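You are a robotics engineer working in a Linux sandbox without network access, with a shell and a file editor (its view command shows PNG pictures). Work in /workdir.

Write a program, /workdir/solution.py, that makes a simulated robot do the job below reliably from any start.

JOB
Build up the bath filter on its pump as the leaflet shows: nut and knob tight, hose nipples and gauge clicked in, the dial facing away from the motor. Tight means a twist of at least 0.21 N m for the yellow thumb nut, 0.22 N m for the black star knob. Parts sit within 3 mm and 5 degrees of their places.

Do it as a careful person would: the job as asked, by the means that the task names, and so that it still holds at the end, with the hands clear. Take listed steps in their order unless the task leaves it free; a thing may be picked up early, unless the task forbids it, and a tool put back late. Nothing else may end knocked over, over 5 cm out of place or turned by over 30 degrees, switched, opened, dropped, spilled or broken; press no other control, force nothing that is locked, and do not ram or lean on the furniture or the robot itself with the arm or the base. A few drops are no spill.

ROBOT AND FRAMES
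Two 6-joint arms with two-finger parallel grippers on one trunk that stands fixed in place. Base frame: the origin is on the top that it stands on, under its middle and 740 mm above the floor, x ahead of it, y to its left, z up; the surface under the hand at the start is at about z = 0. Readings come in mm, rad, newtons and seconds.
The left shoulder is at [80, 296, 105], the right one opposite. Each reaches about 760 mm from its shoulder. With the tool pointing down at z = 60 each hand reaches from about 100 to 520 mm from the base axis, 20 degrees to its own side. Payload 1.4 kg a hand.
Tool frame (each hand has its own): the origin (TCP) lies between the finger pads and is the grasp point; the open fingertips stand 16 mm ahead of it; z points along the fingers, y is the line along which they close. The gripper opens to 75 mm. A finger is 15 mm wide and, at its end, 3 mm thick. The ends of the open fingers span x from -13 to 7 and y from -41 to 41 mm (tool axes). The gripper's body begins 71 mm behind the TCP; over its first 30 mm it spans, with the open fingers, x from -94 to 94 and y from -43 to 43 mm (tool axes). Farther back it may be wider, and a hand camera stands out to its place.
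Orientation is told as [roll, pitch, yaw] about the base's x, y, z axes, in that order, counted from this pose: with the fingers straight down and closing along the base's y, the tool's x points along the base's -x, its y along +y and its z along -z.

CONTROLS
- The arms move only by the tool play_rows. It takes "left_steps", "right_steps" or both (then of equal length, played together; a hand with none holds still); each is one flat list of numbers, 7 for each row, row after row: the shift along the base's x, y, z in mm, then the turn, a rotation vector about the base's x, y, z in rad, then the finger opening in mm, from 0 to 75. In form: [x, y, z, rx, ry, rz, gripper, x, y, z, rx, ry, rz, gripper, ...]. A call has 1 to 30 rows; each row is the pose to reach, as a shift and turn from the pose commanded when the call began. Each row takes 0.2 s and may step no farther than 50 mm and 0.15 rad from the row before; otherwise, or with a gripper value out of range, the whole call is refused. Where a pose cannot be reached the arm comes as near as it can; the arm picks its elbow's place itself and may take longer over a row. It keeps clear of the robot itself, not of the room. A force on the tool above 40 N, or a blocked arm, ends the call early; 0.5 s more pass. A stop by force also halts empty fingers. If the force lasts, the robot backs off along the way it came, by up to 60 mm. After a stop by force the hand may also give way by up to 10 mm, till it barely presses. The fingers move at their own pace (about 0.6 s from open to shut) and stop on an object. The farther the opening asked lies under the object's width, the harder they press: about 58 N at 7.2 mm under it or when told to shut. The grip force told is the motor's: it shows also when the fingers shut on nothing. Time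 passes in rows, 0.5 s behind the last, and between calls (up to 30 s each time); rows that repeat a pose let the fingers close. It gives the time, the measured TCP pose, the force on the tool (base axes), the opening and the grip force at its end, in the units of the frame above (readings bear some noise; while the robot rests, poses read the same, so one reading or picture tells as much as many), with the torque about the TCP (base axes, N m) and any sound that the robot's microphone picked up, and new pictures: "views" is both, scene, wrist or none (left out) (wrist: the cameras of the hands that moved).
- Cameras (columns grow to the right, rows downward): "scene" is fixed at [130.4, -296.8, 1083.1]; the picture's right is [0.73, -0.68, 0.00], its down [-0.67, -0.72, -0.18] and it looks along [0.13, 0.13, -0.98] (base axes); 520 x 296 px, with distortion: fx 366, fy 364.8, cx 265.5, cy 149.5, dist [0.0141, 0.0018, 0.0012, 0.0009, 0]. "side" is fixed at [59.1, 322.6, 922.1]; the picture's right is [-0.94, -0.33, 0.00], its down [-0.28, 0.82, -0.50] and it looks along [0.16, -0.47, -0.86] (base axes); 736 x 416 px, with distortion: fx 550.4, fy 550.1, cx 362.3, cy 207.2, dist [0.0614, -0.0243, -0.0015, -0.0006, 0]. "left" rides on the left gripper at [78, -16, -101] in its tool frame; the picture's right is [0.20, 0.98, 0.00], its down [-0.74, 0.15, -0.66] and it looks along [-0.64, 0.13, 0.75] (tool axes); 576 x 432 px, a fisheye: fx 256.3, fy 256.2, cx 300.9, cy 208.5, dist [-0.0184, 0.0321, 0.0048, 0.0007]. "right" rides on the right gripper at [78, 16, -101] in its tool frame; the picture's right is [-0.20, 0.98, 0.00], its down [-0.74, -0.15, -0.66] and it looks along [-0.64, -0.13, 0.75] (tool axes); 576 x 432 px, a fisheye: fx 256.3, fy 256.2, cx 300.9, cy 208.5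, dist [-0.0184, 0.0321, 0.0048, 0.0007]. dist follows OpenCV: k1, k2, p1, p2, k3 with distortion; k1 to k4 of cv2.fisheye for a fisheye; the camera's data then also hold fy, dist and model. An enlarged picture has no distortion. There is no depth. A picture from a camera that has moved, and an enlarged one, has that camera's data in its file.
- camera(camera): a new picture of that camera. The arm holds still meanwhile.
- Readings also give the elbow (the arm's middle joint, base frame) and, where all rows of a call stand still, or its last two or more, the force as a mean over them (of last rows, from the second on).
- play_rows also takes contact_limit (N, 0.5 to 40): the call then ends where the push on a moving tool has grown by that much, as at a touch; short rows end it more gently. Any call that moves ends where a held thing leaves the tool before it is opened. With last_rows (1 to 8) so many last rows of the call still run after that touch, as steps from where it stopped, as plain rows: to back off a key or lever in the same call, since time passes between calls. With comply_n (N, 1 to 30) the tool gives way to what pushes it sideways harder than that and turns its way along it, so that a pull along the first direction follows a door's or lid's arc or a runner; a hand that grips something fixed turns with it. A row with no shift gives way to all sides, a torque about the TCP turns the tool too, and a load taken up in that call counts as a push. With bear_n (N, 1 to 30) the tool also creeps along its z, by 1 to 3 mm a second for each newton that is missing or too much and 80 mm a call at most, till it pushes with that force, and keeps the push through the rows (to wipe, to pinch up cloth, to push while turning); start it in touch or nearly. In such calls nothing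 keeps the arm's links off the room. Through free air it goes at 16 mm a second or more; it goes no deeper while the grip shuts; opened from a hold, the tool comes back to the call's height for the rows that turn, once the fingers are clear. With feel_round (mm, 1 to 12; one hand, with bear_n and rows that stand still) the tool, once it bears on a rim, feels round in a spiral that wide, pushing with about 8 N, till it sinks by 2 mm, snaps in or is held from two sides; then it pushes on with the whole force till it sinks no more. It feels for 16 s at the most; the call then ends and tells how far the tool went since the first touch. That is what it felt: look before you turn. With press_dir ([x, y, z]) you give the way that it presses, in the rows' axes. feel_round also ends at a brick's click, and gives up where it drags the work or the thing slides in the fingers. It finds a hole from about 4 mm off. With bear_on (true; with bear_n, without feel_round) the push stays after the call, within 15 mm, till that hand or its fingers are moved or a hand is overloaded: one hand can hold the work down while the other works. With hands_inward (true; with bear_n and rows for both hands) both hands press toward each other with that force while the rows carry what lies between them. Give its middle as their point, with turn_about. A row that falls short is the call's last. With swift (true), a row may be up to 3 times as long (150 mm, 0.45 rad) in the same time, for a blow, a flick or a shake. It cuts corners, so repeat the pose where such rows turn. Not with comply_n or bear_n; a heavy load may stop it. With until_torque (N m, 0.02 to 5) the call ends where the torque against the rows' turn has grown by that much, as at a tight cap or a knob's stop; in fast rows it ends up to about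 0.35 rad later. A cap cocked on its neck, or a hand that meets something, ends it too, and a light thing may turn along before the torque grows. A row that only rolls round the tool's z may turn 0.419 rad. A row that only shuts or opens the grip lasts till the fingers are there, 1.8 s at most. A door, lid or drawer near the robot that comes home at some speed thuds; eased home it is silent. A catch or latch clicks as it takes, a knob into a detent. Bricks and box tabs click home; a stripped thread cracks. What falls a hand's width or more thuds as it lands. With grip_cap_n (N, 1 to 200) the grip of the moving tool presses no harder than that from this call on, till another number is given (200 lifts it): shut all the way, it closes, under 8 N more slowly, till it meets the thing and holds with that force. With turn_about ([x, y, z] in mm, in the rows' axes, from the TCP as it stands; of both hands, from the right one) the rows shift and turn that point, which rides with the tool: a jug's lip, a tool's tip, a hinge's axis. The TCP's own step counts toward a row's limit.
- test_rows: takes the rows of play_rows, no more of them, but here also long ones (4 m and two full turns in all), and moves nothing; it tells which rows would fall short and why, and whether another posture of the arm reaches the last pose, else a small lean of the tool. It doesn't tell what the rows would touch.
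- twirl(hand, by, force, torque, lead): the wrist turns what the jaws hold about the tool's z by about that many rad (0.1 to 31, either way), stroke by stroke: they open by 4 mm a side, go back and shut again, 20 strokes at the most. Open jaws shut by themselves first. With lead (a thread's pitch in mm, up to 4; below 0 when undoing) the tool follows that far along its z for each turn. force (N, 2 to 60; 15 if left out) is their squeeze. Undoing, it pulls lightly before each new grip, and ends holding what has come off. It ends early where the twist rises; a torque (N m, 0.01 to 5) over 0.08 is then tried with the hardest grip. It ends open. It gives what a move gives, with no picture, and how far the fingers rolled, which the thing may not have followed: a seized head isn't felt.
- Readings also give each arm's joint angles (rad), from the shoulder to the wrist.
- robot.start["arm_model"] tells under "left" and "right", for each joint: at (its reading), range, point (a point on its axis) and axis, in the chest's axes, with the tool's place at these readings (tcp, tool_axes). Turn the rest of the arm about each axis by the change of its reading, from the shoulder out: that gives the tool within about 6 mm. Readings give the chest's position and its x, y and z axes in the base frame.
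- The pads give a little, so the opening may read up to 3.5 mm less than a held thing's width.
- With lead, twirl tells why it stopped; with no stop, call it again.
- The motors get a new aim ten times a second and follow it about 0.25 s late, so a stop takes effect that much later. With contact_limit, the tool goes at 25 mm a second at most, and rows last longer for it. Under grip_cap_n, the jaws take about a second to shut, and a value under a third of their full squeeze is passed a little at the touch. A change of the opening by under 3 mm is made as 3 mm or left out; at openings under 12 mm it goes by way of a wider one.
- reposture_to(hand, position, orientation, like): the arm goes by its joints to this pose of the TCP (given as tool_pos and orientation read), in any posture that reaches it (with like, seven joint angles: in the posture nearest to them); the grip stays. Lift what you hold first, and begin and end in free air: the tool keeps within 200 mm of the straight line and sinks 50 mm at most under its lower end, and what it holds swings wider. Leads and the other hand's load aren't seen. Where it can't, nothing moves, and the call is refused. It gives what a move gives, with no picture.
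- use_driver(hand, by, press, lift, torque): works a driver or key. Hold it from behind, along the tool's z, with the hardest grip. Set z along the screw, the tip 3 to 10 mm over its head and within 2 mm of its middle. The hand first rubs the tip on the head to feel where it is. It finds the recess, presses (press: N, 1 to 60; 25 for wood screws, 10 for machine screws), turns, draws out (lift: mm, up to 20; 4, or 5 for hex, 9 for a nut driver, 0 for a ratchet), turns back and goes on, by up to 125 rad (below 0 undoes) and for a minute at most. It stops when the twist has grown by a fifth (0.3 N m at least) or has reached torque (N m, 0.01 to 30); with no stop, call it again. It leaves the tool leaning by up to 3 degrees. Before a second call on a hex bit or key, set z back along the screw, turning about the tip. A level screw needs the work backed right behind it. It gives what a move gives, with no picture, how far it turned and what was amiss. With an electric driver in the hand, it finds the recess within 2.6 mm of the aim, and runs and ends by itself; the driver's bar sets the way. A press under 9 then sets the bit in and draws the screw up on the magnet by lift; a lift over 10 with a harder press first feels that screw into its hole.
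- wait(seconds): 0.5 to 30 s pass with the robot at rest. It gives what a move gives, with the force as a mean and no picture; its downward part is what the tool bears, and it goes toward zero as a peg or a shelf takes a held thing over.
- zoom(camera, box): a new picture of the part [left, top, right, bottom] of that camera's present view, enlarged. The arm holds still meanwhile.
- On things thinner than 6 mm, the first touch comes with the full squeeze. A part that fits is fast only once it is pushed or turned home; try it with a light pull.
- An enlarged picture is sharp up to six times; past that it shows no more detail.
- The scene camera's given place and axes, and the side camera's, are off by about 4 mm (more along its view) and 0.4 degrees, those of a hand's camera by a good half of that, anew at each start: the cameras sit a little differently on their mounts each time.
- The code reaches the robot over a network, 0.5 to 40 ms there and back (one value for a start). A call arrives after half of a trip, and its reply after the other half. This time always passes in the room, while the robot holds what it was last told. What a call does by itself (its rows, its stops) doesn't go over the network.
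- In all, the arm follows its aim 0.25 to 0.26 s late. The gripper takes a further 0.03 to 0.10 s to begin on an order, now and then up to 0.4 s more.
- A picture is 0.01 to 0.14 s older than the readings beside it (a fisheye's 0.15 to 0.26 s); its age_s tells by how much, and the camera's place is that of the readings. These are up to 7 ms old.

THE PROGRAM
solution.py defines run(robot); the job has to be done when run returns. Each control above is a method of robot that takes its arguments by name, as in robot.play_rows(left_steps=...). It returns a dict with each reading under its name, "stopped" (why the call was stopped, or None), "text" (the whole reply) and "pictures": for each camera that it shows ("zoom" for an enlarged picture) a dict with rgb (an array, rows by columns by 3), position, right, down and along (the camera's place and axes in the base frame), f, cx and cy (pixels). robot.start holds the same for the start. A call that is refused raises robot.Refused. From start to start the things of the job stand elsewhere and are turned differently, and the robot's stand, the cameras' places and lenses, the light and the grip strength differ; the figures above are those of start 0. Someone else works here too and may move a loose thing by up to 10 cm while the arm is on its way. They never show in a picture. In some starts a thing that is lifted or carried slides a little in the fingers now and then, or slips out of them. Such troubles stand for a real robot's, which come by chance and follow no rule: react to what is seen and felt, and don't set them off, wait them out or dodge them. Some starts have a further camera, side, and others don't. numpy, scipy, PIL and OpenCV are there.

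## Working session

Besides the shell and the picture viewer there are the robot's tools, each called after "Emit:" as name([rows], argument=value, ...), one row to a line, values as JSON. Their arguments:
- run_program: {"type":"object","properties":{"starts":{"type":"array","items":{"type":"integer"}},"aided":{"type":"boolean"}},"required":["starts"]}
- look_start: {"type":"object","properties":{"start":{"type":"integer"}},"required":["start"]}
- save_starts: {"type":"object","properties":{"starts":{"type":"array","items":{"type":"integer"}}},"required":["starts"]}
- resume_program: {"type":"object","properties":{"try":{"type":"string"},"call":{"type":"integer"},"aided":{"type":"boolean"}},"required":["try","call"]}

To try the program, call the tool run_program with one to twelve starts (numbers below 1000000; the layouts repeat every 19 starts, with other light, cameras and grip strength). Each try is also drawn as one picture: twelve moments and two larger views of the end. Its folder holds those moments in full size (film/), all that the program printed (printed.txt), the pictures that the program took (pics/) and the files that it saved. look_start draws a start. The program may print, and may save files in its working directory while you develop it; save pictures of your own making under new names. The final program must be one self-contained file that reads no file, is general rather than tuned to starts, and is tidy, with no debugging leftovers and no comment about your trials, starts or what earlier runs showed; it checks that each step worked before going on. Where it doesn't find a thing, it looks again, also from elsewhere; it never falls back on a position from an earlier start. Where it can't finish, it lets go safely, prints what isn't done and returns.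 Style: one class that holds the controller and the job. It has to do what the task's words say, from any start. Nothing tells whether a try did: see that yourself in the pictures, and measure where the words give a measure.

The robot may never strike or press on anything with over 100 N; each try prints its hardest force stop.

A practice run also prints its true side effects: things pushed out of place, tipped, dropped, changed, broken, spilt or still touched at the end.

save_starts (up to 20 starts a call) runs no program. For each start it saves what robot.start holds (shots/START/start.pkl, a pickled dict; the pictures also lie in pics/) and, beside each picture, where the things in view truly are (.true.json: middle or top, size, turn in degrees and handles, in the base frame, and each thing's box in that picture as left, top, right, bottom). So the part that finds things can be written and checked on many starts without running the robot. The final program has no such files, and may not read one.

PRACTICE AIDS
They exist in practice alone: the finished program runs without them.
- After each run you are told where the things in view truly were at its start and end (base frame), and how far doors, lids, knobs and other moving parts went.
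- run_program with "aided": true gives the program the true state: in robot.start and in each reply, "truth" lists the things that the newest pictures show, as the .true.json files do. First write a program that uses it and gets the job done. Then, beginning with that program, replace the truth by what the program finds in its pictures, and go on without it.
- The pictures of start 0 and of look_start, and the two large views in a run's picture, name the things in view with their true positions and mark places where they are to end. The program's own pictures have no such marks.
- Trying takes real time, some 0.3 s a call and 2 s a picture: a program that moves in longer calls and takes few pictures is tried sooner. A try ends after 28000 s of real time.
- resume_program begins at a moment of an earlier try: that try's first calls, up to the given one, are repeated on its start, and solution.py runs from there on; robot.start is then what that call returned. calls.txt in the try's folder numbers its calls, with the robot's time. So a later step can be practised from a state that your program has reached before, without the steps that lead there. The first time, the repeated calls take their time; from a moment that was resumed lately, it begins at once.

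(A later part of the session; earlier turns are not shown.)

View /workdir/view/a.png

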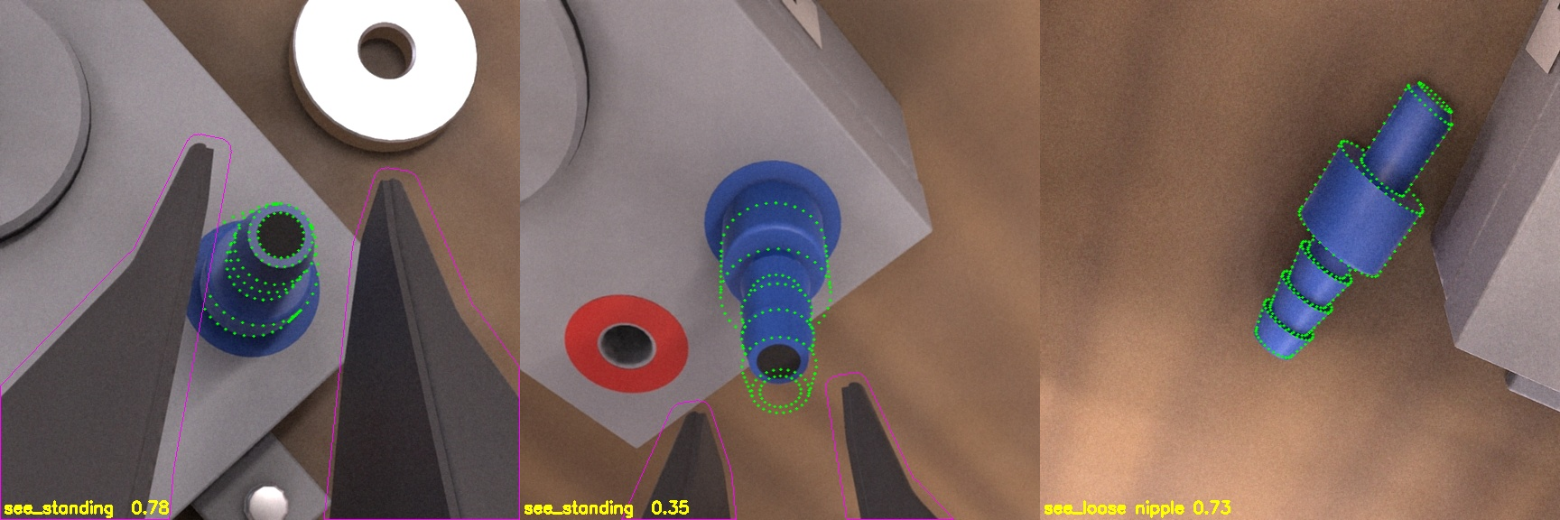

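```bash
cd /workdir && wc -l dev/p*.py && cat solution.py
```

```text
   182 dev/p1_math.py
   271 dev/p2_vision.py
   173 dev/p3_shapes.py
   144 dev/p4_kinds.py
   170 dev/p4b_find.py
   436 dev/p5_builder.py
   107 dev/p6_plan.py
   179 dev/p7_survey.py
   242 dev/p8_handle.py
    66 dev/p9_job.py
  1970 total
import sys; sys.path.insert(0,'/workdir/tools')
from devrun import whole
def run(robot): whole(robot)
```

```bash
cd /workdir && cat dev/p8_handle.py
```

```text
    # Handling the parts

    def refute(self, part):
        self.refuted.append(part)
        self.parts = [other for other in self.parts if other is not part]

    def confirm(self, hand, part, doubt):
        if not self.see_loose(hand, part, doubt):
            self.refute(part)
            raise RuntimeError(f"the {part.kind} is not where it was")
        part.score = 1.0

    def overlook(self, hand, part, yaw, opening):
        """Goes where the hand's camera looks steeply down on a part, if there is such a place."""
        options = [(turn, lean) for turn in wrapped(TURNS[::3]) for lean in (5, 20, 35, 45)]
        tools = [pose(middle(part), tool_axes(yaw + turn, lean * DEG)) @ pose((-25 - 0.8 * lean, 0, -80))
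                 for turn, lean in options]
        solids = self.solids(hand, part)
        extra = 15 * self.unseen(hand, tools, part.kind, part.pose, solids) + np.abs(options) @ (1.5, 0.12)
        cost, best = self.easiest(hand, [[tool] for tool in tools], self.probes(hand, OPEN), solids, extra)
        return cost < TIGHT and self.try_travel(hand, tools[best], opening)

    def pick(self, plan):
        """Takes a part from the bench. False where a closer look calls for another plan."""
        hand, part, way = plan.hand, plan.part, plan.way

        def target(rise):
            return holding(levelled(part), way.grip, plan.turn, rise)

        def suits():
            cost = self.easiest(hand, [[target(0), target(high)]], self.probes(hand, way.gape), self.solids(hand, part))[0]
            return cost < np.inf and not (part.shiny and self.steps[0].matt)

        high, doubt = hover(part.kind), 6
        self.use(hand)
        hidden = self.unseen(hand, [target(high)], part.kind, part.pose, self.solids(hand, part))[0]
        if (hidden > 0.2 or part.kind in FITTINGS) and self.overlook(hand, part, tool_yaw(target(0)), way.gape):
            self.confirm(hand, part, doubt)
            doubt = 1
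        if not (suits() and self.try_travel(hand, target(high), way.gape, [target(0)])):
            return False
        for doubt, rise in ((doubt, high - 21), (1, 0)):
            self.confirm(hand, part, doubt)
            if not suits():
                return False
            if not self.passes(hand, [target(0)]):
                self.shun(hand, target(0))
                return False
            if self.settle(hand, target(rise), pace=15) or size(step_between(self.tool(hand), target(rise))) > 6:
                self.shun(hand, target(0))
                raise RuntimeError(f"the hand does not get down to the {part.kind}")
        self.grip(hand, 0, grip_cap_n=SQUEEZE[part.kind])
        part.grip, part.width, part.gape = invert(self.tool(hand)) @ part.pose, way.width, way.gape
        part.grip[1, 3] -= carry(part.grip, UP * way.at)[1]
        part.way, part.taken, self.load[hand] = way, part.grip, part
        self.check_hold(hand)
        self.play(hand, [shifted(self.tool(hand), 25 * UP)], pace=15)
        self.check_hold(hand)
        return True

    def check_hold(self, hand):
        if not self.holds(hand):
            raise RuntimeError(f"the {self.load[hand].kind} is not held")

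    def let_go(self, hand, rise):
        part = self.load[hand]
        part.pose = self.tool(hand) @ part.grip
        self.grip(hand, part.gape)
        self.load[hand] = None
        self.play(hand, [shifted(self.tool(hand), UP * rise)], pace=20, still=2)

    def put_down(self, hand, spot):
        part = self.load[hand]
        cost, turn = self.plan_pick(hand, part.kind, spot, part, self.solids(hand))
        if cost == np.inf:
            raise RuntimeError(f"the {part.kind} cannot be laid down as it is held")
        self.travel(hand, holding(spot, part.grip, turn, 25), then=[holding(spot, part.grip, turn)])
        self.check_hold(hand)
        self.settle(hand, holding(spot, part.grip, turn, 0.8), 2.0, 2, pace=10)
        self.let_go(hand, hover(part.kind))
        part.pose = spot

    def fetch(self, step):
        """Gets a step's part into the hand that can fit it, and gives that hand."""
        for _ in range(10):
            plan = self.plan(step, self.locate(step))
            if self.pick(plan):
                if plan.spot is None:
                    return plan.hand
                self.put_down(plan.hand, plan.spot)
        raise RuntimeError(f"the {step.name} cannot be taken up")

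    def aim(self, hand, step):
        """Brings the held part just over the rod or its port. Gives its seat as seen from there, and its turn."""
        part = self.load[hand]
        cost, turn = self.plan_fit(hand, step, part, self.solids(hand))
        if cost == np.inf:
            raise RuntimeError(f"the {step.name} cannot be fitted as it is held")
        self.travel(hand, holding(self.pump @ pose(step.seat), part.grip, turn, entry(step) + 14))
        for tolerance in (0.0, 1.4, 1.8, 2.2, 2.6, 3.0):
            self.check_hold(hand)
            seat, seen = self.see_seat(hand, step), self.see_load(hand)
            target = holding(seat, part.grip, turn, entry(step))
            miss = step_between(self.tool(hand) @ part.grip, target @ part.grip)
            if seen and np.linalg.norm(miss * (1, 1, 0.3, 25, 25, 0)) < tolerance:
                return seat, turn
            self.settle(hand, target, tries=2)
        raise RuntimeError(f"the {step.name} cannot be lined up")

    def lower(self, hand, step, seat, turn):
        """Lowers the held part over the rod, as far as it goes or the hand can follow. False where it catches."""
        part, solids = self.load[hand], self.solids(hand)
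        probes = self.probes(hand, part.gape)
        targets = (holding(seat, part.grip, turn, rise) for rise in np.arange(LOOSE[step.kind], entry(step), 2))
        target = next((each for each in targets if self.easiest(hand, [[each]], probes, solids)[0] < np.inf), None)
        if target is None:
            return False
        stopped = self.play(hand, [target], pace=6, still=2, contact_limit=20)
        self.check_hold(hand)
        return not stopped and self.tool(hand)[2, 3] < target[2, 3] + 3.5

    def insert(self, hand, step, seat, turn):
        """Lowers the held fitting's plug into its port till it touches. False where it stands on the rim."""
        grip, lag = self.load[hand].grip, np.zeros(6)
        for count, rise in enumerate(LOOSE[step.kind] - np.array([0, 1, 4.5, 8, 11.5])):
            target = holding(seat, grip, turn, rise)
            stopped = self.play(hand, [target], pace=3, still=2)
            miss = step_between(self.tool(hand), target)
            lag += miss
            if stopped or self.clicked or lag[2] < (-2.5 if count else -7):
                break
        if not stopped:
            self.play(hand, [nudged(self.tool(hand), -0.7 * lag)], pace=6)
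        self.check_hold(hand)
        return rise - miss[2] < LOOSE[step.kind] + 5

    def set_in(self, step):
        """Fetches a step's part and lets it go on the rod or in its port."""
        hand = self.fetch(step)
        part, self.clicked = self.load[hand], False
        for offset in ((0, 0), (0, 0), (1.3, 0), (-1.3, 0), (0, 1.3), (0, -1.3)):
            seat, turn = self.aim(hand, step)
            if (self.insert if step.kind in FITTINGS else self.lower)(hand, step, seat @ pose((*offset, 0)), turn):
                break
            self.play(hand, [holding(seat, part.grip, turn, entry(step) + 6)], pace=10)
        else:
            raise RuntimeError(f"the {step.name} does not go onto its place")
        top = entry(step) + 8 - (self.tool(hand) @ part.grip)[2, 3] + seat[2, 3]
        self.let_go(hand, max(top, 25))
        part.fitted = True
        expected = (0, -8) if step.kind == "disc" and step.seat[2] > 60 else (LOOSE[step.kind] - 1.5,)
        rise = self.see_standing(hand, part, self.see_seat(hand, step), expected)
        if rise is None or rise < -4 or rise > LOOSE[step.kind] + 4:
            self.refute(part)
            raise RuntimeError(f"the {step.name} is not in its place")
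        return part

    # Screwing and pushing home

    @staticmethod
    def over(seat, plan, turn, rise):
        """The tool's pose on a standing part, some way into the planned turn."""
        return pinch(seat[:3, 3], seat[2, 3] + plan.tips + rise, plan.yaw + turn, plan.lean)

    def sweep(self, seat, plan, start, end, **options):
        """Swings the tool about the part's axis from one (turn, rise) to another."""
        count = int(abs(end[0] - start[0]) / 0.135) + 2
        return self.play(plan.hand, [self.over(seat, plan, *each) for each in np.linspace(start, end, count)[1:]],
                         **options)

    def straddle(self, step, part, plan):
        """Brings the open fingers round a standing part. Gives its seat as seen from there and its height over it."""
        hand, seat = plan.hand, self.pump @ pose(step.seat)
        rise, facing = part.pose[2, 3] - seat[2, 3], bearing(part.pose[:3, 0])
        self.use(hand)
        self.travel(hand, self.over(seat, plan, 0, rise + 24), plan.width + 10)
        seat = self.see_seat(hand, step)
        rise = self.see_standing(hand, part, seat, (rise,))
        if rise is None:
            raise RuntimeError(f"the {step.name} is not seen in its place")
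        if step.kind == "gauge":
            plan.yaw += wrapped(bearing(part.pose[:3, 0]) - facing)
        if self.settle(hand, self.over(seat, plan, 0, rise), pace=10):
            raise RuntimeError(f"the hand met something on its way down to the {step.name}")
        return seat, rise

    def screw(self, step, part):
        """Screws a nut or knob down, stroke by stroke, till it stops at its seat, and then tightens it."""
        plan = self.plan_turn(step, part, -140 * DEG)
        hand, width, stops = plan.hand, plan.width, 0
        seat, rise = self.straddle(step, part, plan)
        for stroke in range(1, int(60 / max(abs(plan.turn), 0.5))):
            self.grip(hand, 0, grip_cap_n=32)
            if abs(self.width(hand) - width) > 5:
                raise RuntimeError(f"the {step.name} is not between the fingers")
            sunk = max(rise + PITCH[step.kind] * plan.turn / (2 * np.pi), 0)
            options = {"until_torque": 0.45, "spin": 0.035} if stops else {"until_torque": 0.3}
            stopped = self.sweep(seat, plan, (0, rise - 0.5), (plan.turn, sunk - 0.5), still=2, **options)
            turned = wrapped(tool_yaw(self.tool(hand)) - plan.yaw - plan.turn / 2) + plan.turn / 2
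            stops, rise = (stops + 1, rise) if stopped else (0, sunk)
            self.grip(hand, width + 10)
            self.sweep(seat, plan, (turned, rise), (0, rise), still=2)
            if stopped or stroke % 5 == 0:
                seat = self.see_seat(hand, step)
                seen = self.see_standing(hand, part, seat, (rise,))
                rise = rise if seen is None else max(seen, 0)
            if stops >= 2 and rise < 1.6:
                self.play(hand, [shifted(self.tool(hand), 25 * UP)], pace=15)
                return
            if stops >= 4:
                break
            if size(step_between(self.tool(hand), self.over(seat, plan, 0, rise))) > 2.5:
                self.settle(hand, self.over(seat, plan, 0, rise), tries=1)
        raise RuntimeError(f"the {step.name} does not screw down")

    def askew(self, step, part):
        """The turn that a fitting still needs: the gauge's dial has to face away from the motor."""
        return wrapped(bearing(-self.pump[:3, 0]) - bearing(part.pose[:3, 0])) if step.kind == "gauge" else 0.0

    def push_home(self, step, part):
        """Takes a fitting anew from above, turns it where it has to face a way, and pushes till it clicks."""
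        for _ in range(7):
            if self.clicked and abs(self.askew(step, part)) < 3.5 * DEG:
                return
            plan = self.plan_turn(step, part, self.askew(step, part))
            hand, last = plan.hand, plan.last
            seat, rise = self.straddle(step, part, plan)
            turn = self.askew(step, part) if last else plan.turn
            self.grip(hand, 0, grip_cap_n=55)
            if turn:
                self.sweep(seat, plan, (0, rise), (turn, rise), spin=0.09)
                self.settle(hand, self.over(seat, plan, turn, rise), 1.5, 2)
                part.pose = swung(part.pose, seat[:3, 3], UP * turn)
            for force in (24, 30) if last else ():
                if not self.clicked:
                    self.play(hand, [self.tool(hand)], still=12, bear_n=force, press_dir=[0, 0, -1])
            self.grip(hand, plan.width + 10)
            self.play(hand, [shifted(self.tool(hand), 26 * UP)], pace=15, still=2)
            if self.see_standing(hand, part, self.see_seat(hand, step), (0 if last else rise,)) is None:
                raise RuntimeError(f"the {step.name} is not seen in its place")
        raise RuntimeError(f"the {step.name} does not click in")
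```

```bash
cd /workdir && cat dev/p5_builder.py
```

```text
CLEAR = 5.5
TIGHT = 25.0
FEW_EDGES = 40
SURE = 0.6
RESTING = (0.0, -0.9, 2.1, 1.2, 0.0, 0.0)
LOOK_NOISE = np.diag([0.7, 0.7, 0.7, 0.0025, 0.0025, 0.0025]) ** 2


class Builder:
    """Controls the two arms and does the job."""

    def __init__(self, robot):
        self.robot = robot
        self.state = {key: value for key, value in robot.start.items() if key != "pictures"}
        self.lens = {name: {key: value for key, value in picture.items() if key != "rgb"} | {
            "size": picture["rgb"].shape[1::-1]} for name, picture in robot.start["pictures"].items()}
        self.foot = {hand: np.r_[robot.start["arm_model"][hand]["point"][0][:2], 0.0] for hand in HANDS}
        self.base = {hand: pose(self.foot[hand]) for hand in HANDS}
        self.mount = {hand: invert(self.reading(hand)) @ camera_pose(self.lens[hand]) for hand in HANDS}
        self.aimed = {hand: self.reading(hand) for hand in HANDS}
        self.opening = dict.fromkeys(HANDS, OPEN)
        self.load = dict.fromkeys(HANDS)
        # Unknowns of each arm (nine of its joints, six of its camera, five of its base), then three of the pump.
        own = [0.022] * 6 + [0.0012, 0.002, 0.006] + [2.2] * 3 + [0.005] * 3 + [6, 4, 1.5, 0.006, 0.009]
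        shared = [0] * 15 + [0, 0, 1.5, 0.006, 0.02]
        self.errors = np.zeros(43)
        self.doubt = np.diag(np.square(own + own + [12, 9, 0.03]))
        self.doubt[:40, :40] += np.kron(np.ones((2, 2)), np.diag(np.square(shared)))
        self.pump = None
        self.leaflet = None
        self.scene_error = np.eye(4)
        self.parts = []
        self.refuted = []
        self.bare = np.zeros(len(SPOTS), bool)
        self.shunned = {hand: [] for hand in HANDS}
        self.steps = list(STEPS)
        self.calibrated = set()
        self.clicked = False

    # Where the arms truly are

    def reading(self, hand):
        axes = Rotation.from_euler("xyz", self.state[hand + "_orientation"]).as_matrix()
        return pose(self.state[hand + "_tool_pos"], axes @ np.diag([-1.0, 1.0, -1.0]))

    @staticmethod
    def unknowns(hand):
        return 20 * HANDS.index(hand) + np.arange(20)

    def joint_error(self, hand, joints):
        return joint_errors(joints) @ self.errors[self.unknowns(hand)[:9]]

    def joints(self, hand):
        read = inverse(pose(self.foot[hand]), self.reading(hand))
        return read + self.joint_error(hand, read)

    def tool(self, hand):
        return forward(self.base[hand], self.joints(hand))[0]

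    def as_read(self, hand, tool):
        joints = inverse(self.base[hand], tool)
        if joints is None:
            raise RuntimeError("a pose is out of reach")
        read = joints - self.joint_error(hand, joints)
        return forward(pose(self.foot[hand]), joints - self.joint_error(hand, read))[0]

    def eye(self, hand):
        """The hand's camera in its tool frame."""
        return nudged(self.mount[hand], self.errors[self.unknowns(hand)[9:15]])

    def camera(self, hand):
        return self.tool(hand) @ self.eye(hand)

    def width(self, hand):
        return self.state[hand + "_grip_width"]

    # Moving

    def call(self, control, **arguments):
        reply = getattr(self.robot, control)(**arguments)
        self.state.update({key: value for key, value in reply.items() if key != "pictures"})
        self.clicked |= any(sound in (reply.get("heard") or "") for sound in ("snap", "click"))
        return reply

    def play(self, hand, poses, opening=None, pace=45.0, spin=0.14, still=0, **options):
        """Goes through the poses in straight lines. Gives why it was stopped, or None."""
        if opening is not None:
            self.opening[hand] = float(np.clip(opening, 0, OPEN))
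        # Each move ends a little off at random, so only half of a small miss is counted.
        start, rows = self.reading(hand), []
        miss = step_between(start, self.aimed[hand])
        if size(miss) < 2.6:
            start = nudged(start, miss / 2)
        targets = [self.as_read(hand, tool) for tool in poses]
        targets += targets[-1:] * still
        self.aimed[hand] = targets[-1]
        while targets:
            last = rows[-1] if rows else np.zeros(6)
            step = step_between(start, targets[0]) - last
            count = int(np.ceil(max(np.linalg.norm(step[:3]) / pace, np.linalg.norm(step[3:]) / spin, 0.5)))
            rows.append(last + step / count)
            if count == 1:
                targets.pop(0)
            if not targets or len(rows) == 30 or np.linalg.norm(rows[-1][3:]) > 2.6:
                steps = np.c_[rows, np.full(len(rows), self.opening[hand])].ravel().tolist()
                stopped = self.call("play_rows", **{hand + "_steps": steps}, **options)["stopped"]
                if stopped:
                    self.aimed[hand] = self.reading(hand)
                    return stopped
                start, rows = nudged(start, rows[-1]), []
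        return None

    def settle(self, hand, tool, tolerance=1.3, tries=3, **options):
        """Goes straight to a pose and takes out what the soft joints leave."""
        for _ in range(tries):
            stopped = self.play(hand, [tool], still=2, **options)
            if stopped or size(step_between(self.tool(hand), tool)) < tolerance:
                break
        return stopped

    def grip(self, hand, opening, **options):
        rows = 2 + int(abs(opening - self.width(hand)) / 25) + 4 * (opening < self.width(hand))
        return self.play(hand, [self.tool(hand)], opening, still=rows, **options)

    # Keeping clear

    def solids(self, hand, but=None, folded=False):
        """All that this hand has to keep clear of, with the other arm as it is or folded."""
        solids = stand_solids(self.foot, 1000)
        if self.pump is not None:
            solids += bench_solids(self.pump) + pump_solids(self.pump)
        if self.leaflet is not None:
            solids += leaflet_solids(self.leaflet)
        for part in self.parts:
            if part is not but and not any(part is load for load in self.load.values()):
                solids += shape_solids(part.kind, part.pose, 0 if part.fitted else 3)
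        other = HANDS[hand == "left"]
        tool, points, _ = forward(self.base[other], RESTING if folded else self.joints(other))
        balls = np.vstack([link_probes(points), np.c_[carry(tool, [(-10, 0, -15), (-44, 0, -90), (60, 0, -110)]),
                                                     [55, 75, 45]]])
        return packed(solids + [post(pose(centre), radius + 10, -radius - 10, radius + 10) for *centre, radius in balls])

    def probes(self, hand, opening, kind=None, grip=None):
        probes = hand_probes(opening, self.mount[hand][:3, 3])
        if kind is None:
            return probes
        load = shape_probes(kind)
        return np.vstack([probes, np.c_[carry(grip, load[:, :3]), load[:, 3]]])

    def clearances(self, hand, joints, probes, solids):
        """The gaps between the arm and each solid, and last between its hand and its own upper arm."""
        tool, points, _ = forward(self.base[hand], joints)
        balls = np.c_[carry(tool, probes[:, :3]), probes[:, 3]]
        links = link_probes(points)
        own = np.linalg.norm(balls[:, None, :3] - links[:4, :3], axis=2) - balls[:, 3:] - links[:4, 3]
        return np.r_[gaps(solids, np.vstack([balls, links[3:]])), own.min()]

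    def crowding(self, hand, tools, probes, solids):
        """How near a run of poses comes to things, the stand above all; infinite where it touches one."""
        cost, berth = 0.0, np.where(np.arange(len(solids[0]) + 1) < 6, 38, 22)
        for tool in tools:
            clear = self.clearances(hand, inverse(self.base[hand], tool), probes, solids)
            if clear.min() < CLEAR - 2.5:
                return np.inf
            cost = max(cost, (np.maximum(berth - clear, 0) ** 2).sum() / 100 + TIGHT * (clear.min() < CLEAR))
        return cost

    def strain(self, hand, tool):
        """What speaks against the posture for a pose; infinite where it is out of reach."""
        joints = inverse(self.base[hand], tool)
        room = -1 if joints is None else joint_room(joints - self.errors[self.unknowns(hand)[:6]])
        if room < 0.02:
            return np.inf
        return ((max(0.3 - room, 0) / 0.12) ** 2 + TIGHT * (room < 0.06) + (max(joints[2] - 2.55, 0) / 0.3) ** 2
                + (max(0.9 - joints[2], 0) / 0.15) ** 2 + 0.4 * joints[5] ** 2
                + sum(60 * np.exp(-((joints - other) ** 2).sum() / 0.08) for other in self.shunned[hand]))

    def unseen(self, hand, tools, kind, frame, solids):
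        """The share of a part that the solids hide from the hand's camera, for each pose of the tool."""
        eyes = np.array([carry(tool, self.mount[hand][:3, 3]) for tool in tools])
        return np.mean([blocked(solids, point, eyes) for point in carry(frame, landmarks(kind))], 0)

    def easiest(self, hand, runs, probes, solids, extra=0.0):
        """The cost and the number of the easiest of several runs of poses."""
        strains = np.array([max(self.strain(hand, tool) for tool in run) for run in runs]) + extra
        best = (np.inf, 0)
        for k in np.argsort(strains):
            if strains[k] < best[0]:
                best = min(best, (strains[k] + self.crowding(hand, runs[k], probes, solids), k))
        return best

    def lifts(self, hand, joints, scatter):
        """Raised postures near the given one, and so many more that are scattered round it."""
        tool = forward(self.base[hand], joints)[0]
        away = tool[:3, 3] - self.foot[hand]
        yaw, reach = tool_yaw(tool), np.hypot(*away[:2])
        lean = np.arctan2(tool[:3, 2] @ heading(yaw), -tool[2, 2])
        poses = [shifted(tool, UP * rise) for rise in (40, 90, 150)]
        poses += [pose(tool[:3, 3] + UP * rise, tool_axes(yaw, lean + more))
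                  for rise, more in ((90, 0.35), (170, 0.6))]
        poses += [pose(self.foot[hand] + heading(bearing(away)) * np.clip(reach, 250, far) + UP * height,
                       tool_axes(bearing(away), tilt * DEG))
                  for far, height, tilt in ((400, 215, 30), (270, 215, 30), (400, 290, 50), (280, 330, 55))]
        postures = [inverse(self.base[hand], each) for each in poses]
        postures += [joints - (0, back, back, 0, 0, 0) for back in (0.12, 0.3)]
        postures += list(joints + np.random.default_rng(0).normal(0, 0.35, (scatter, 6)))
        return [np.clip(each, *(JOINT_RANGE + (0.09, -0.09)).T) for each in postures if each is not None]

    def route(self, hand, goal, probes, solids, margin, scatter):
        """The tool's poses along a way to the goal (joint angles) that keeps the margin, or None."""
        start = self.joints(hand)
        nodes = [start, goal] + [node for end in (start, goal) for node in self.lifts(hand, end, scatter)
                                 if self.clearances(hand, node, probes, solids).min() > margin]
        places = np.array([forward(self.base[hand], node)[0][:3, 3] for node in nodes])
        ends = [self.clearances(hand, node, probes, solids) for node in nodes[:2]]
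        lengths = 1.5 + np.maximum(np.abs(np.array(nodes)[:, None] - nodes).max(2) / 0.12,
                                   np.linalg.norm(places[:, None] - places, axis=2) / 40)
        known = {}

        def passable(a, b):
            for joints in np.linspace(nodes[a], nodes[b], int(2.5 * lengths[a, b])):
                from_ends = np.linalg.norm(forward(self.base[hand], joints)[0][:3, 3] - places[:2], axis=1)
                wanted = np.minimum(margin, np.minimum(*(end - 2 + margin * way / 120
                                                         for end, way in zip(ends, from_ends))))
                if (self.clearances(hand, joints, probes, solids) < wanted).any():
                    return False
            return True

        while True:
            total, before = dijkstra(lengths, indices=0, return_predecessors=True)
            if not np.isfinite(total[1]):
                return None
            way = [1]
            while way[0]:
                way.insert(0, before[way[0]])
            for a, b in zip(way, way[1:]):
                if not known.setdefault((a, b), (a, b) in known or passable(a, b)):
                    lengths[a, b] = lengths[b, a] = np.inf
                    break
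            else:
                return [forward(self.base[hand], joints)[0] for a, b in zip(way, way[1:])
                        for joints in np.linspace(nodes[a], nodes[b], int(lengths[a, b]) + 1)[1:]]

    def passes(self, hand, tools):
        """Whether the robot lets the arm pass the rest of itself on the way through these poses."""
        rows = [np.zeros(7)]
        for k in np.linspace(len(tools) - 1, 0, min(len(tools), 30)).astype(int)[::-1]:
            step = step_between(self.reading(hand), self.as_read(hand, tools[k]))
            turn = min(step[3:], step[3:] - 2 * np.pi * unit(step[3:]), key=lambda each: np.linalg.norm(each - rows[-1][3:6]))
            rows.append(np.r_[step[:3], turn, OPEN])
        return "would meet" not in self.robot.test_rows(**{hand + "_steps": np.ravel(rows[1:]).tolist()})["text"]

    def shun(self, hand, tool):
        self.shunned[hand].append(inverse(self.base[hand], tool))

    def try_travel(self, hand, tool, opening=None, then=()):
        """Takes the hand to a pose in free air. False where there is no way to it and on to the poses `then`."""
        load = self.load[hand]
        widest = max(self.width(hand), opening or 0)
        probes = self.probes(hand, widest, *((load.kind, load.grip) if load else ()))
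        goal = inverse(self.base[hand], tool)
        if goal is None:
            return False
        for margin, scatter in ((24, 0), (15, 0), (30, 60), (15, 60), (8, 0), (8, 150)):
            way = self.route(hand, goal, probes, self.solids(hand), margin, scatter)
            if way is not None and self.passes(hand, [*way, *then]):
                break
        else:
            self.shun(hand, tool)
            return False
        stopped = self.play(hand, way, opening, still=3)
        miss = step_between(self.tool(hand), tool)
        if stopped or np.linalg.norm(miss[:3]) > 25 or np.linalg.norm(miss[3:]) > 0.15:
            self.shun(hand, tool)
            raise RuntimeError(f"the {hand} arm was held up: {stopped or 'it fell short'}")
        if np.linalg.norm(miss[:3]) > 3:
            self.settle(hand, tool, 3, 2)
        return True

    def travel(self, hand, tool, opening=None, then=()):
        if not self.try_travel(hand, tool, opening, then):
            raise RuntimeError(f"there is no clear way for the {hand} arm")

    def holds(self, hand):
        return abs(self.width(hand) - self.load[hand].width) < 5

    # Looking

    def look(self, hand, centre, radius):
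        """An enlarged picture of a ball of space, with what the hand hides marked."""
        lens, camera = self.lens[hand], self.camera(hand)
        pixel = project(lens, camera, centre)[0]
        half = max(lens["f"] * np.arctan2(radius, np.linalg.norm(centre - camera[:3, 3])), 40)
        half = min(half, lens["size"][1] / 2)
        pixel = np.clip(pixel, half, np.array(lens["size"]) - half)
        picture = self.call("zoom", camera=hand, box=np.r_[pixel - half, pixel + half].tolist())["pictures"]["zoom"]
        view = make_view(picture, self.camera(hand))
        view.hand, view.tool = hand, self.tool(hand)
        return view

    def hide(self, view, but=None):
        """Marks what the hand and its load hide, and what the pump and the other parts hide of the part `but`."""
        load, hulls = self.load[view.hand], hand_hulls(self.width(view.hand))
        if load is not None and load is not but and load.kind != "sleeve":
            hulls += [carry(load.grip, hull) for hull in hull_points(SHAPES[load.kind])]
        cover(view, [carry(view.tool, hull) for hull in hulls])
        if but is not None and but is not load:
            others = [part for part in self.parts if part is not but and (part.fitted or part.kind != "sleeve")
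                      and not (part.kind == but.kind == "disc" and part.fitted and but.fitted)]
            view.screens = screens(pump_solids(self.pump)
                                   + [solid for part in others for solid in shape_solids(part.kind, part.pose)])

    def slopes(self, hand, point):
        """How a thing at this point seems to move with each unknown of the arm that looks at it."""
        joints = self.joints(hand)
        slopes = np.zeros((6, len(self.errors)))
        slopes[:, self.unknowns(hand)] = -np.c_[
            jacobian(self.base[hand], joints, point) @ joint_errors(joints),
            lever(point - self.camera(hand)[:3, 3]) @ both(self.tool(hand)[:3, :3]),
            lever(point - self.foot[hand])[:, :5]]
        return slopes

    def learn(self, slopes, spread, found):
        """Takes a fit into the unknowns (a Kalman update)."""
        gain = self.doubt @ slopes.T @ np.linalg.inv(spread)
        self.errors += gain @ found.step
        self.doubt -= gain @ (spread - found.spread) @ gain.T
        for hand in HANDS:
            self.base[hand] = nudged(pose(self.foot[hand]), np.r_[self.errors[self.unknowns(hand)[15:]], 0])
        if self.pump is not None:
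            x, y, turn = self.errors[-3:]
            change = shifted(swung(np.eye(4), self.pump[:3, 3], UP * turn), (x, y, 0))
            self.pump, self.scene_error, self.errors[-3:] = change @ self.pump, change @ self.scene_error, 0
            self.leaflet = None if self.leaflet is None else change @ self.leaflet
            for part in self.parts:
                part.pose = change @ part.pose

    def see_fingers(self, hand):
        """Finds how the camera sits on the hand, from the open fingers."""
        for _ in range(2):
            view = self.look(hand, carry(self.tool(hand), (0, 0, -5)), 62)
            view.camera = invert(view.tool) @ view.camera
            slopes = np.zeros((6, len(self.errors)))
            slopes[:, self.unknowns(hand)[9:15]] = -lever(-self.eye(hand)[:3, 3])
            spread = slopes @ self.doubt @ slopes.T + np.diag([0.3] * 3 + [0.004] * 3) ** 2
            found = best_fit(view, lambda eye: finger_edges(self.width(hand)), np.eye(4), spread, 7, 0.85, 6)
            if found.support > 0.6:
                self.learn(slopes, spread, found)
                return True
        return False

    def see_pump(self, hand):
        """The pump's pose as this hand sees it from where it is, or None."""
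        view = self.look(hand, carry(self.pump, (0, 0, DECK)), 115)
        self.hide(view)
        slopes = self.slopes(hand, self.pump[:3, 3])
        slopes[[0, 1, 5], [-3, -2, -1]] = 1
        spread = slopes @ self.doubt @ slopes.T + LOOK_NOISE
        doubt = np.sqrt(np.trace(spread[:3, :3]))
        standing = screens(pump_solids(np.eye(4))[3:] + [solid for part in self.parts if part.fitted for solid
                                                         in shape_solids(part.kind, invert(self.pump) @ part.pose)])
        found = best_fit(view, lambda eye: DECK_EDGES[~blocked(standing, eye, DECK_EDGES[:, :3])], self.pump, spread,
                         4 + 2 * doubt, SUPPORT["pump"], 16, min(2 + doubt / 3, 6))
        if found.support < 0.8 * SUPPORT["pump"] or found.count < 25:
            return None
        self.learn(slopes, spread, found)
        return self.camera(hand) @ invert(view.camera) @ found.pose

    def see_loose(self, hand, part, doubt):
        """Finds a part on the bench near where it is thought to be. False where it is plainly not there."""
        kind, centre = part.kind, middle(part)
        slopes = self.slopes(hand, part.pose[:3, 3])
        spread = slopes @ self.doubt @ slopes.T + LOOK_NOISE
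        search = 2 * doubt + 2 * np.sqrt(np.trace(spread[:3, :3]))
        view = self.look(hand, centre, SIZE[kind] + search)
        self.hide(view, part)
        turning = lever(part.pose[:3, 3] - centre)[:, 5] * doubt * (0.06 if kind == "knob" else 0.025)
        rolling = np.r_[0, 0, 0, part.pose[:3, 2]] * 0.02 * (kind == "gauge")
        spread += np.diag([doubt, doubt, 0, 0, 0, 0]) ** 2 * 4 + np.outer(turning, turning) + np.outer(rolling, rolling)
        if len(seen_edges(view, edges_of(kind), part.pose)[0]) < FEW_EDGES:
            return True
        found = best_fit(view, edges_of(kind), part.pose, spread, search, SUPPORT[kind], 12)
        if found.support < FAIR * SUPPORT[kind]:
            return False
        if found.support > 0.9 * SUPPORT[kind]:
            self.learn(slopes, spread, found)
        if kind == "disc" and mirrors(view, found.pose) is not None:
            part.shiny = mirrors(view, found.pose)
        if kind == "gauge":
            found.pose = stem_turned(view, found.pose)
        part.pose = self.camera(hand) @ invert(view.camera) @ found.pose
        return True

    def see_load(self, hand):
        """Finds how the part sits in the fingers: about as it was taken, unless it has plainly slid."""
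        part = self.load[hand]
        part.pose, sound = self.tool(hand) @ part.grip, SUPPORT[part.kind]
        view = self.look(hand, middle(part), SIZE[part.kind] + 10)
        self.hide(view, part)
        view.camera = invert(view.tool) @ view.camera
        pads = lever(part.taken[:3, 3] - (2, 0, 10))
        still, slid = (pads @ np.diag([slide, 0.4, slide, 0.006, pivot, 0.006]) ** 2 @ pads.T
                       for slide, pivot in ((0.7, 0.015), (4.0, 0.15)))
        found = best_fit(view, edges_of(part.kind), part.taken, still, 2.5, sound + 0.1, 4)
        if found.support < sound + 0.1:
            other = best_fit(view, edges_of(part.kind), part.taken, slid, 12, 0.9, 12)
            if other.support > max(found.support + 0.15, sound + 0.05):
                found, part.taken = other, other.pose
        if found.support < FAIR * sound:
            return False
        part.grip = found.pose
        return True

    def see_seat(self, hand, step):
        """The place of a step's part as this hand sees it from where it is."""
        pump = self.see_pump(hand)
        return (self.pump if pump is None else pump) @ pose(step.seat)

    def see_standing(self, hand, part, seat, rises):
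        """How far over its seat a part that was let go stands, or None where it is plainly not there."""
        kind = part.kind
        guesses = [flat_pose(*seat[:3, 3] + UP * rise, bearing(part.pose[:3, 0])) for rise in rises]
        part.pose = guesses[0]
        view = self.look(hand, middle(part), SIZE[kind] + 14)
        self.hide(view, part)
        if len(seen_edges(view, edges_of(kind), part.pose)[0]) < FEW_EDGES:
            return rises[0]
        spread = np.diag([0.7, 0.7, 1.5, 0.012, 0.012, {"knob": 0.35, "gauge": 0.15}.get(kind, 0.001)]) ** 2
        found = max((best_fit(view, edges_of(kind), guess, spread, 2, SUPPORT[kind], 8 if kind != "disc" else 2)
                     for guess in guesses), key=lambda each: each.support)
        if found.support < FAIR * SUPPORT[kind]:
            return None
        part.pose = found.pose
        return found.pose[2, 3] - seat[2, 3]
```

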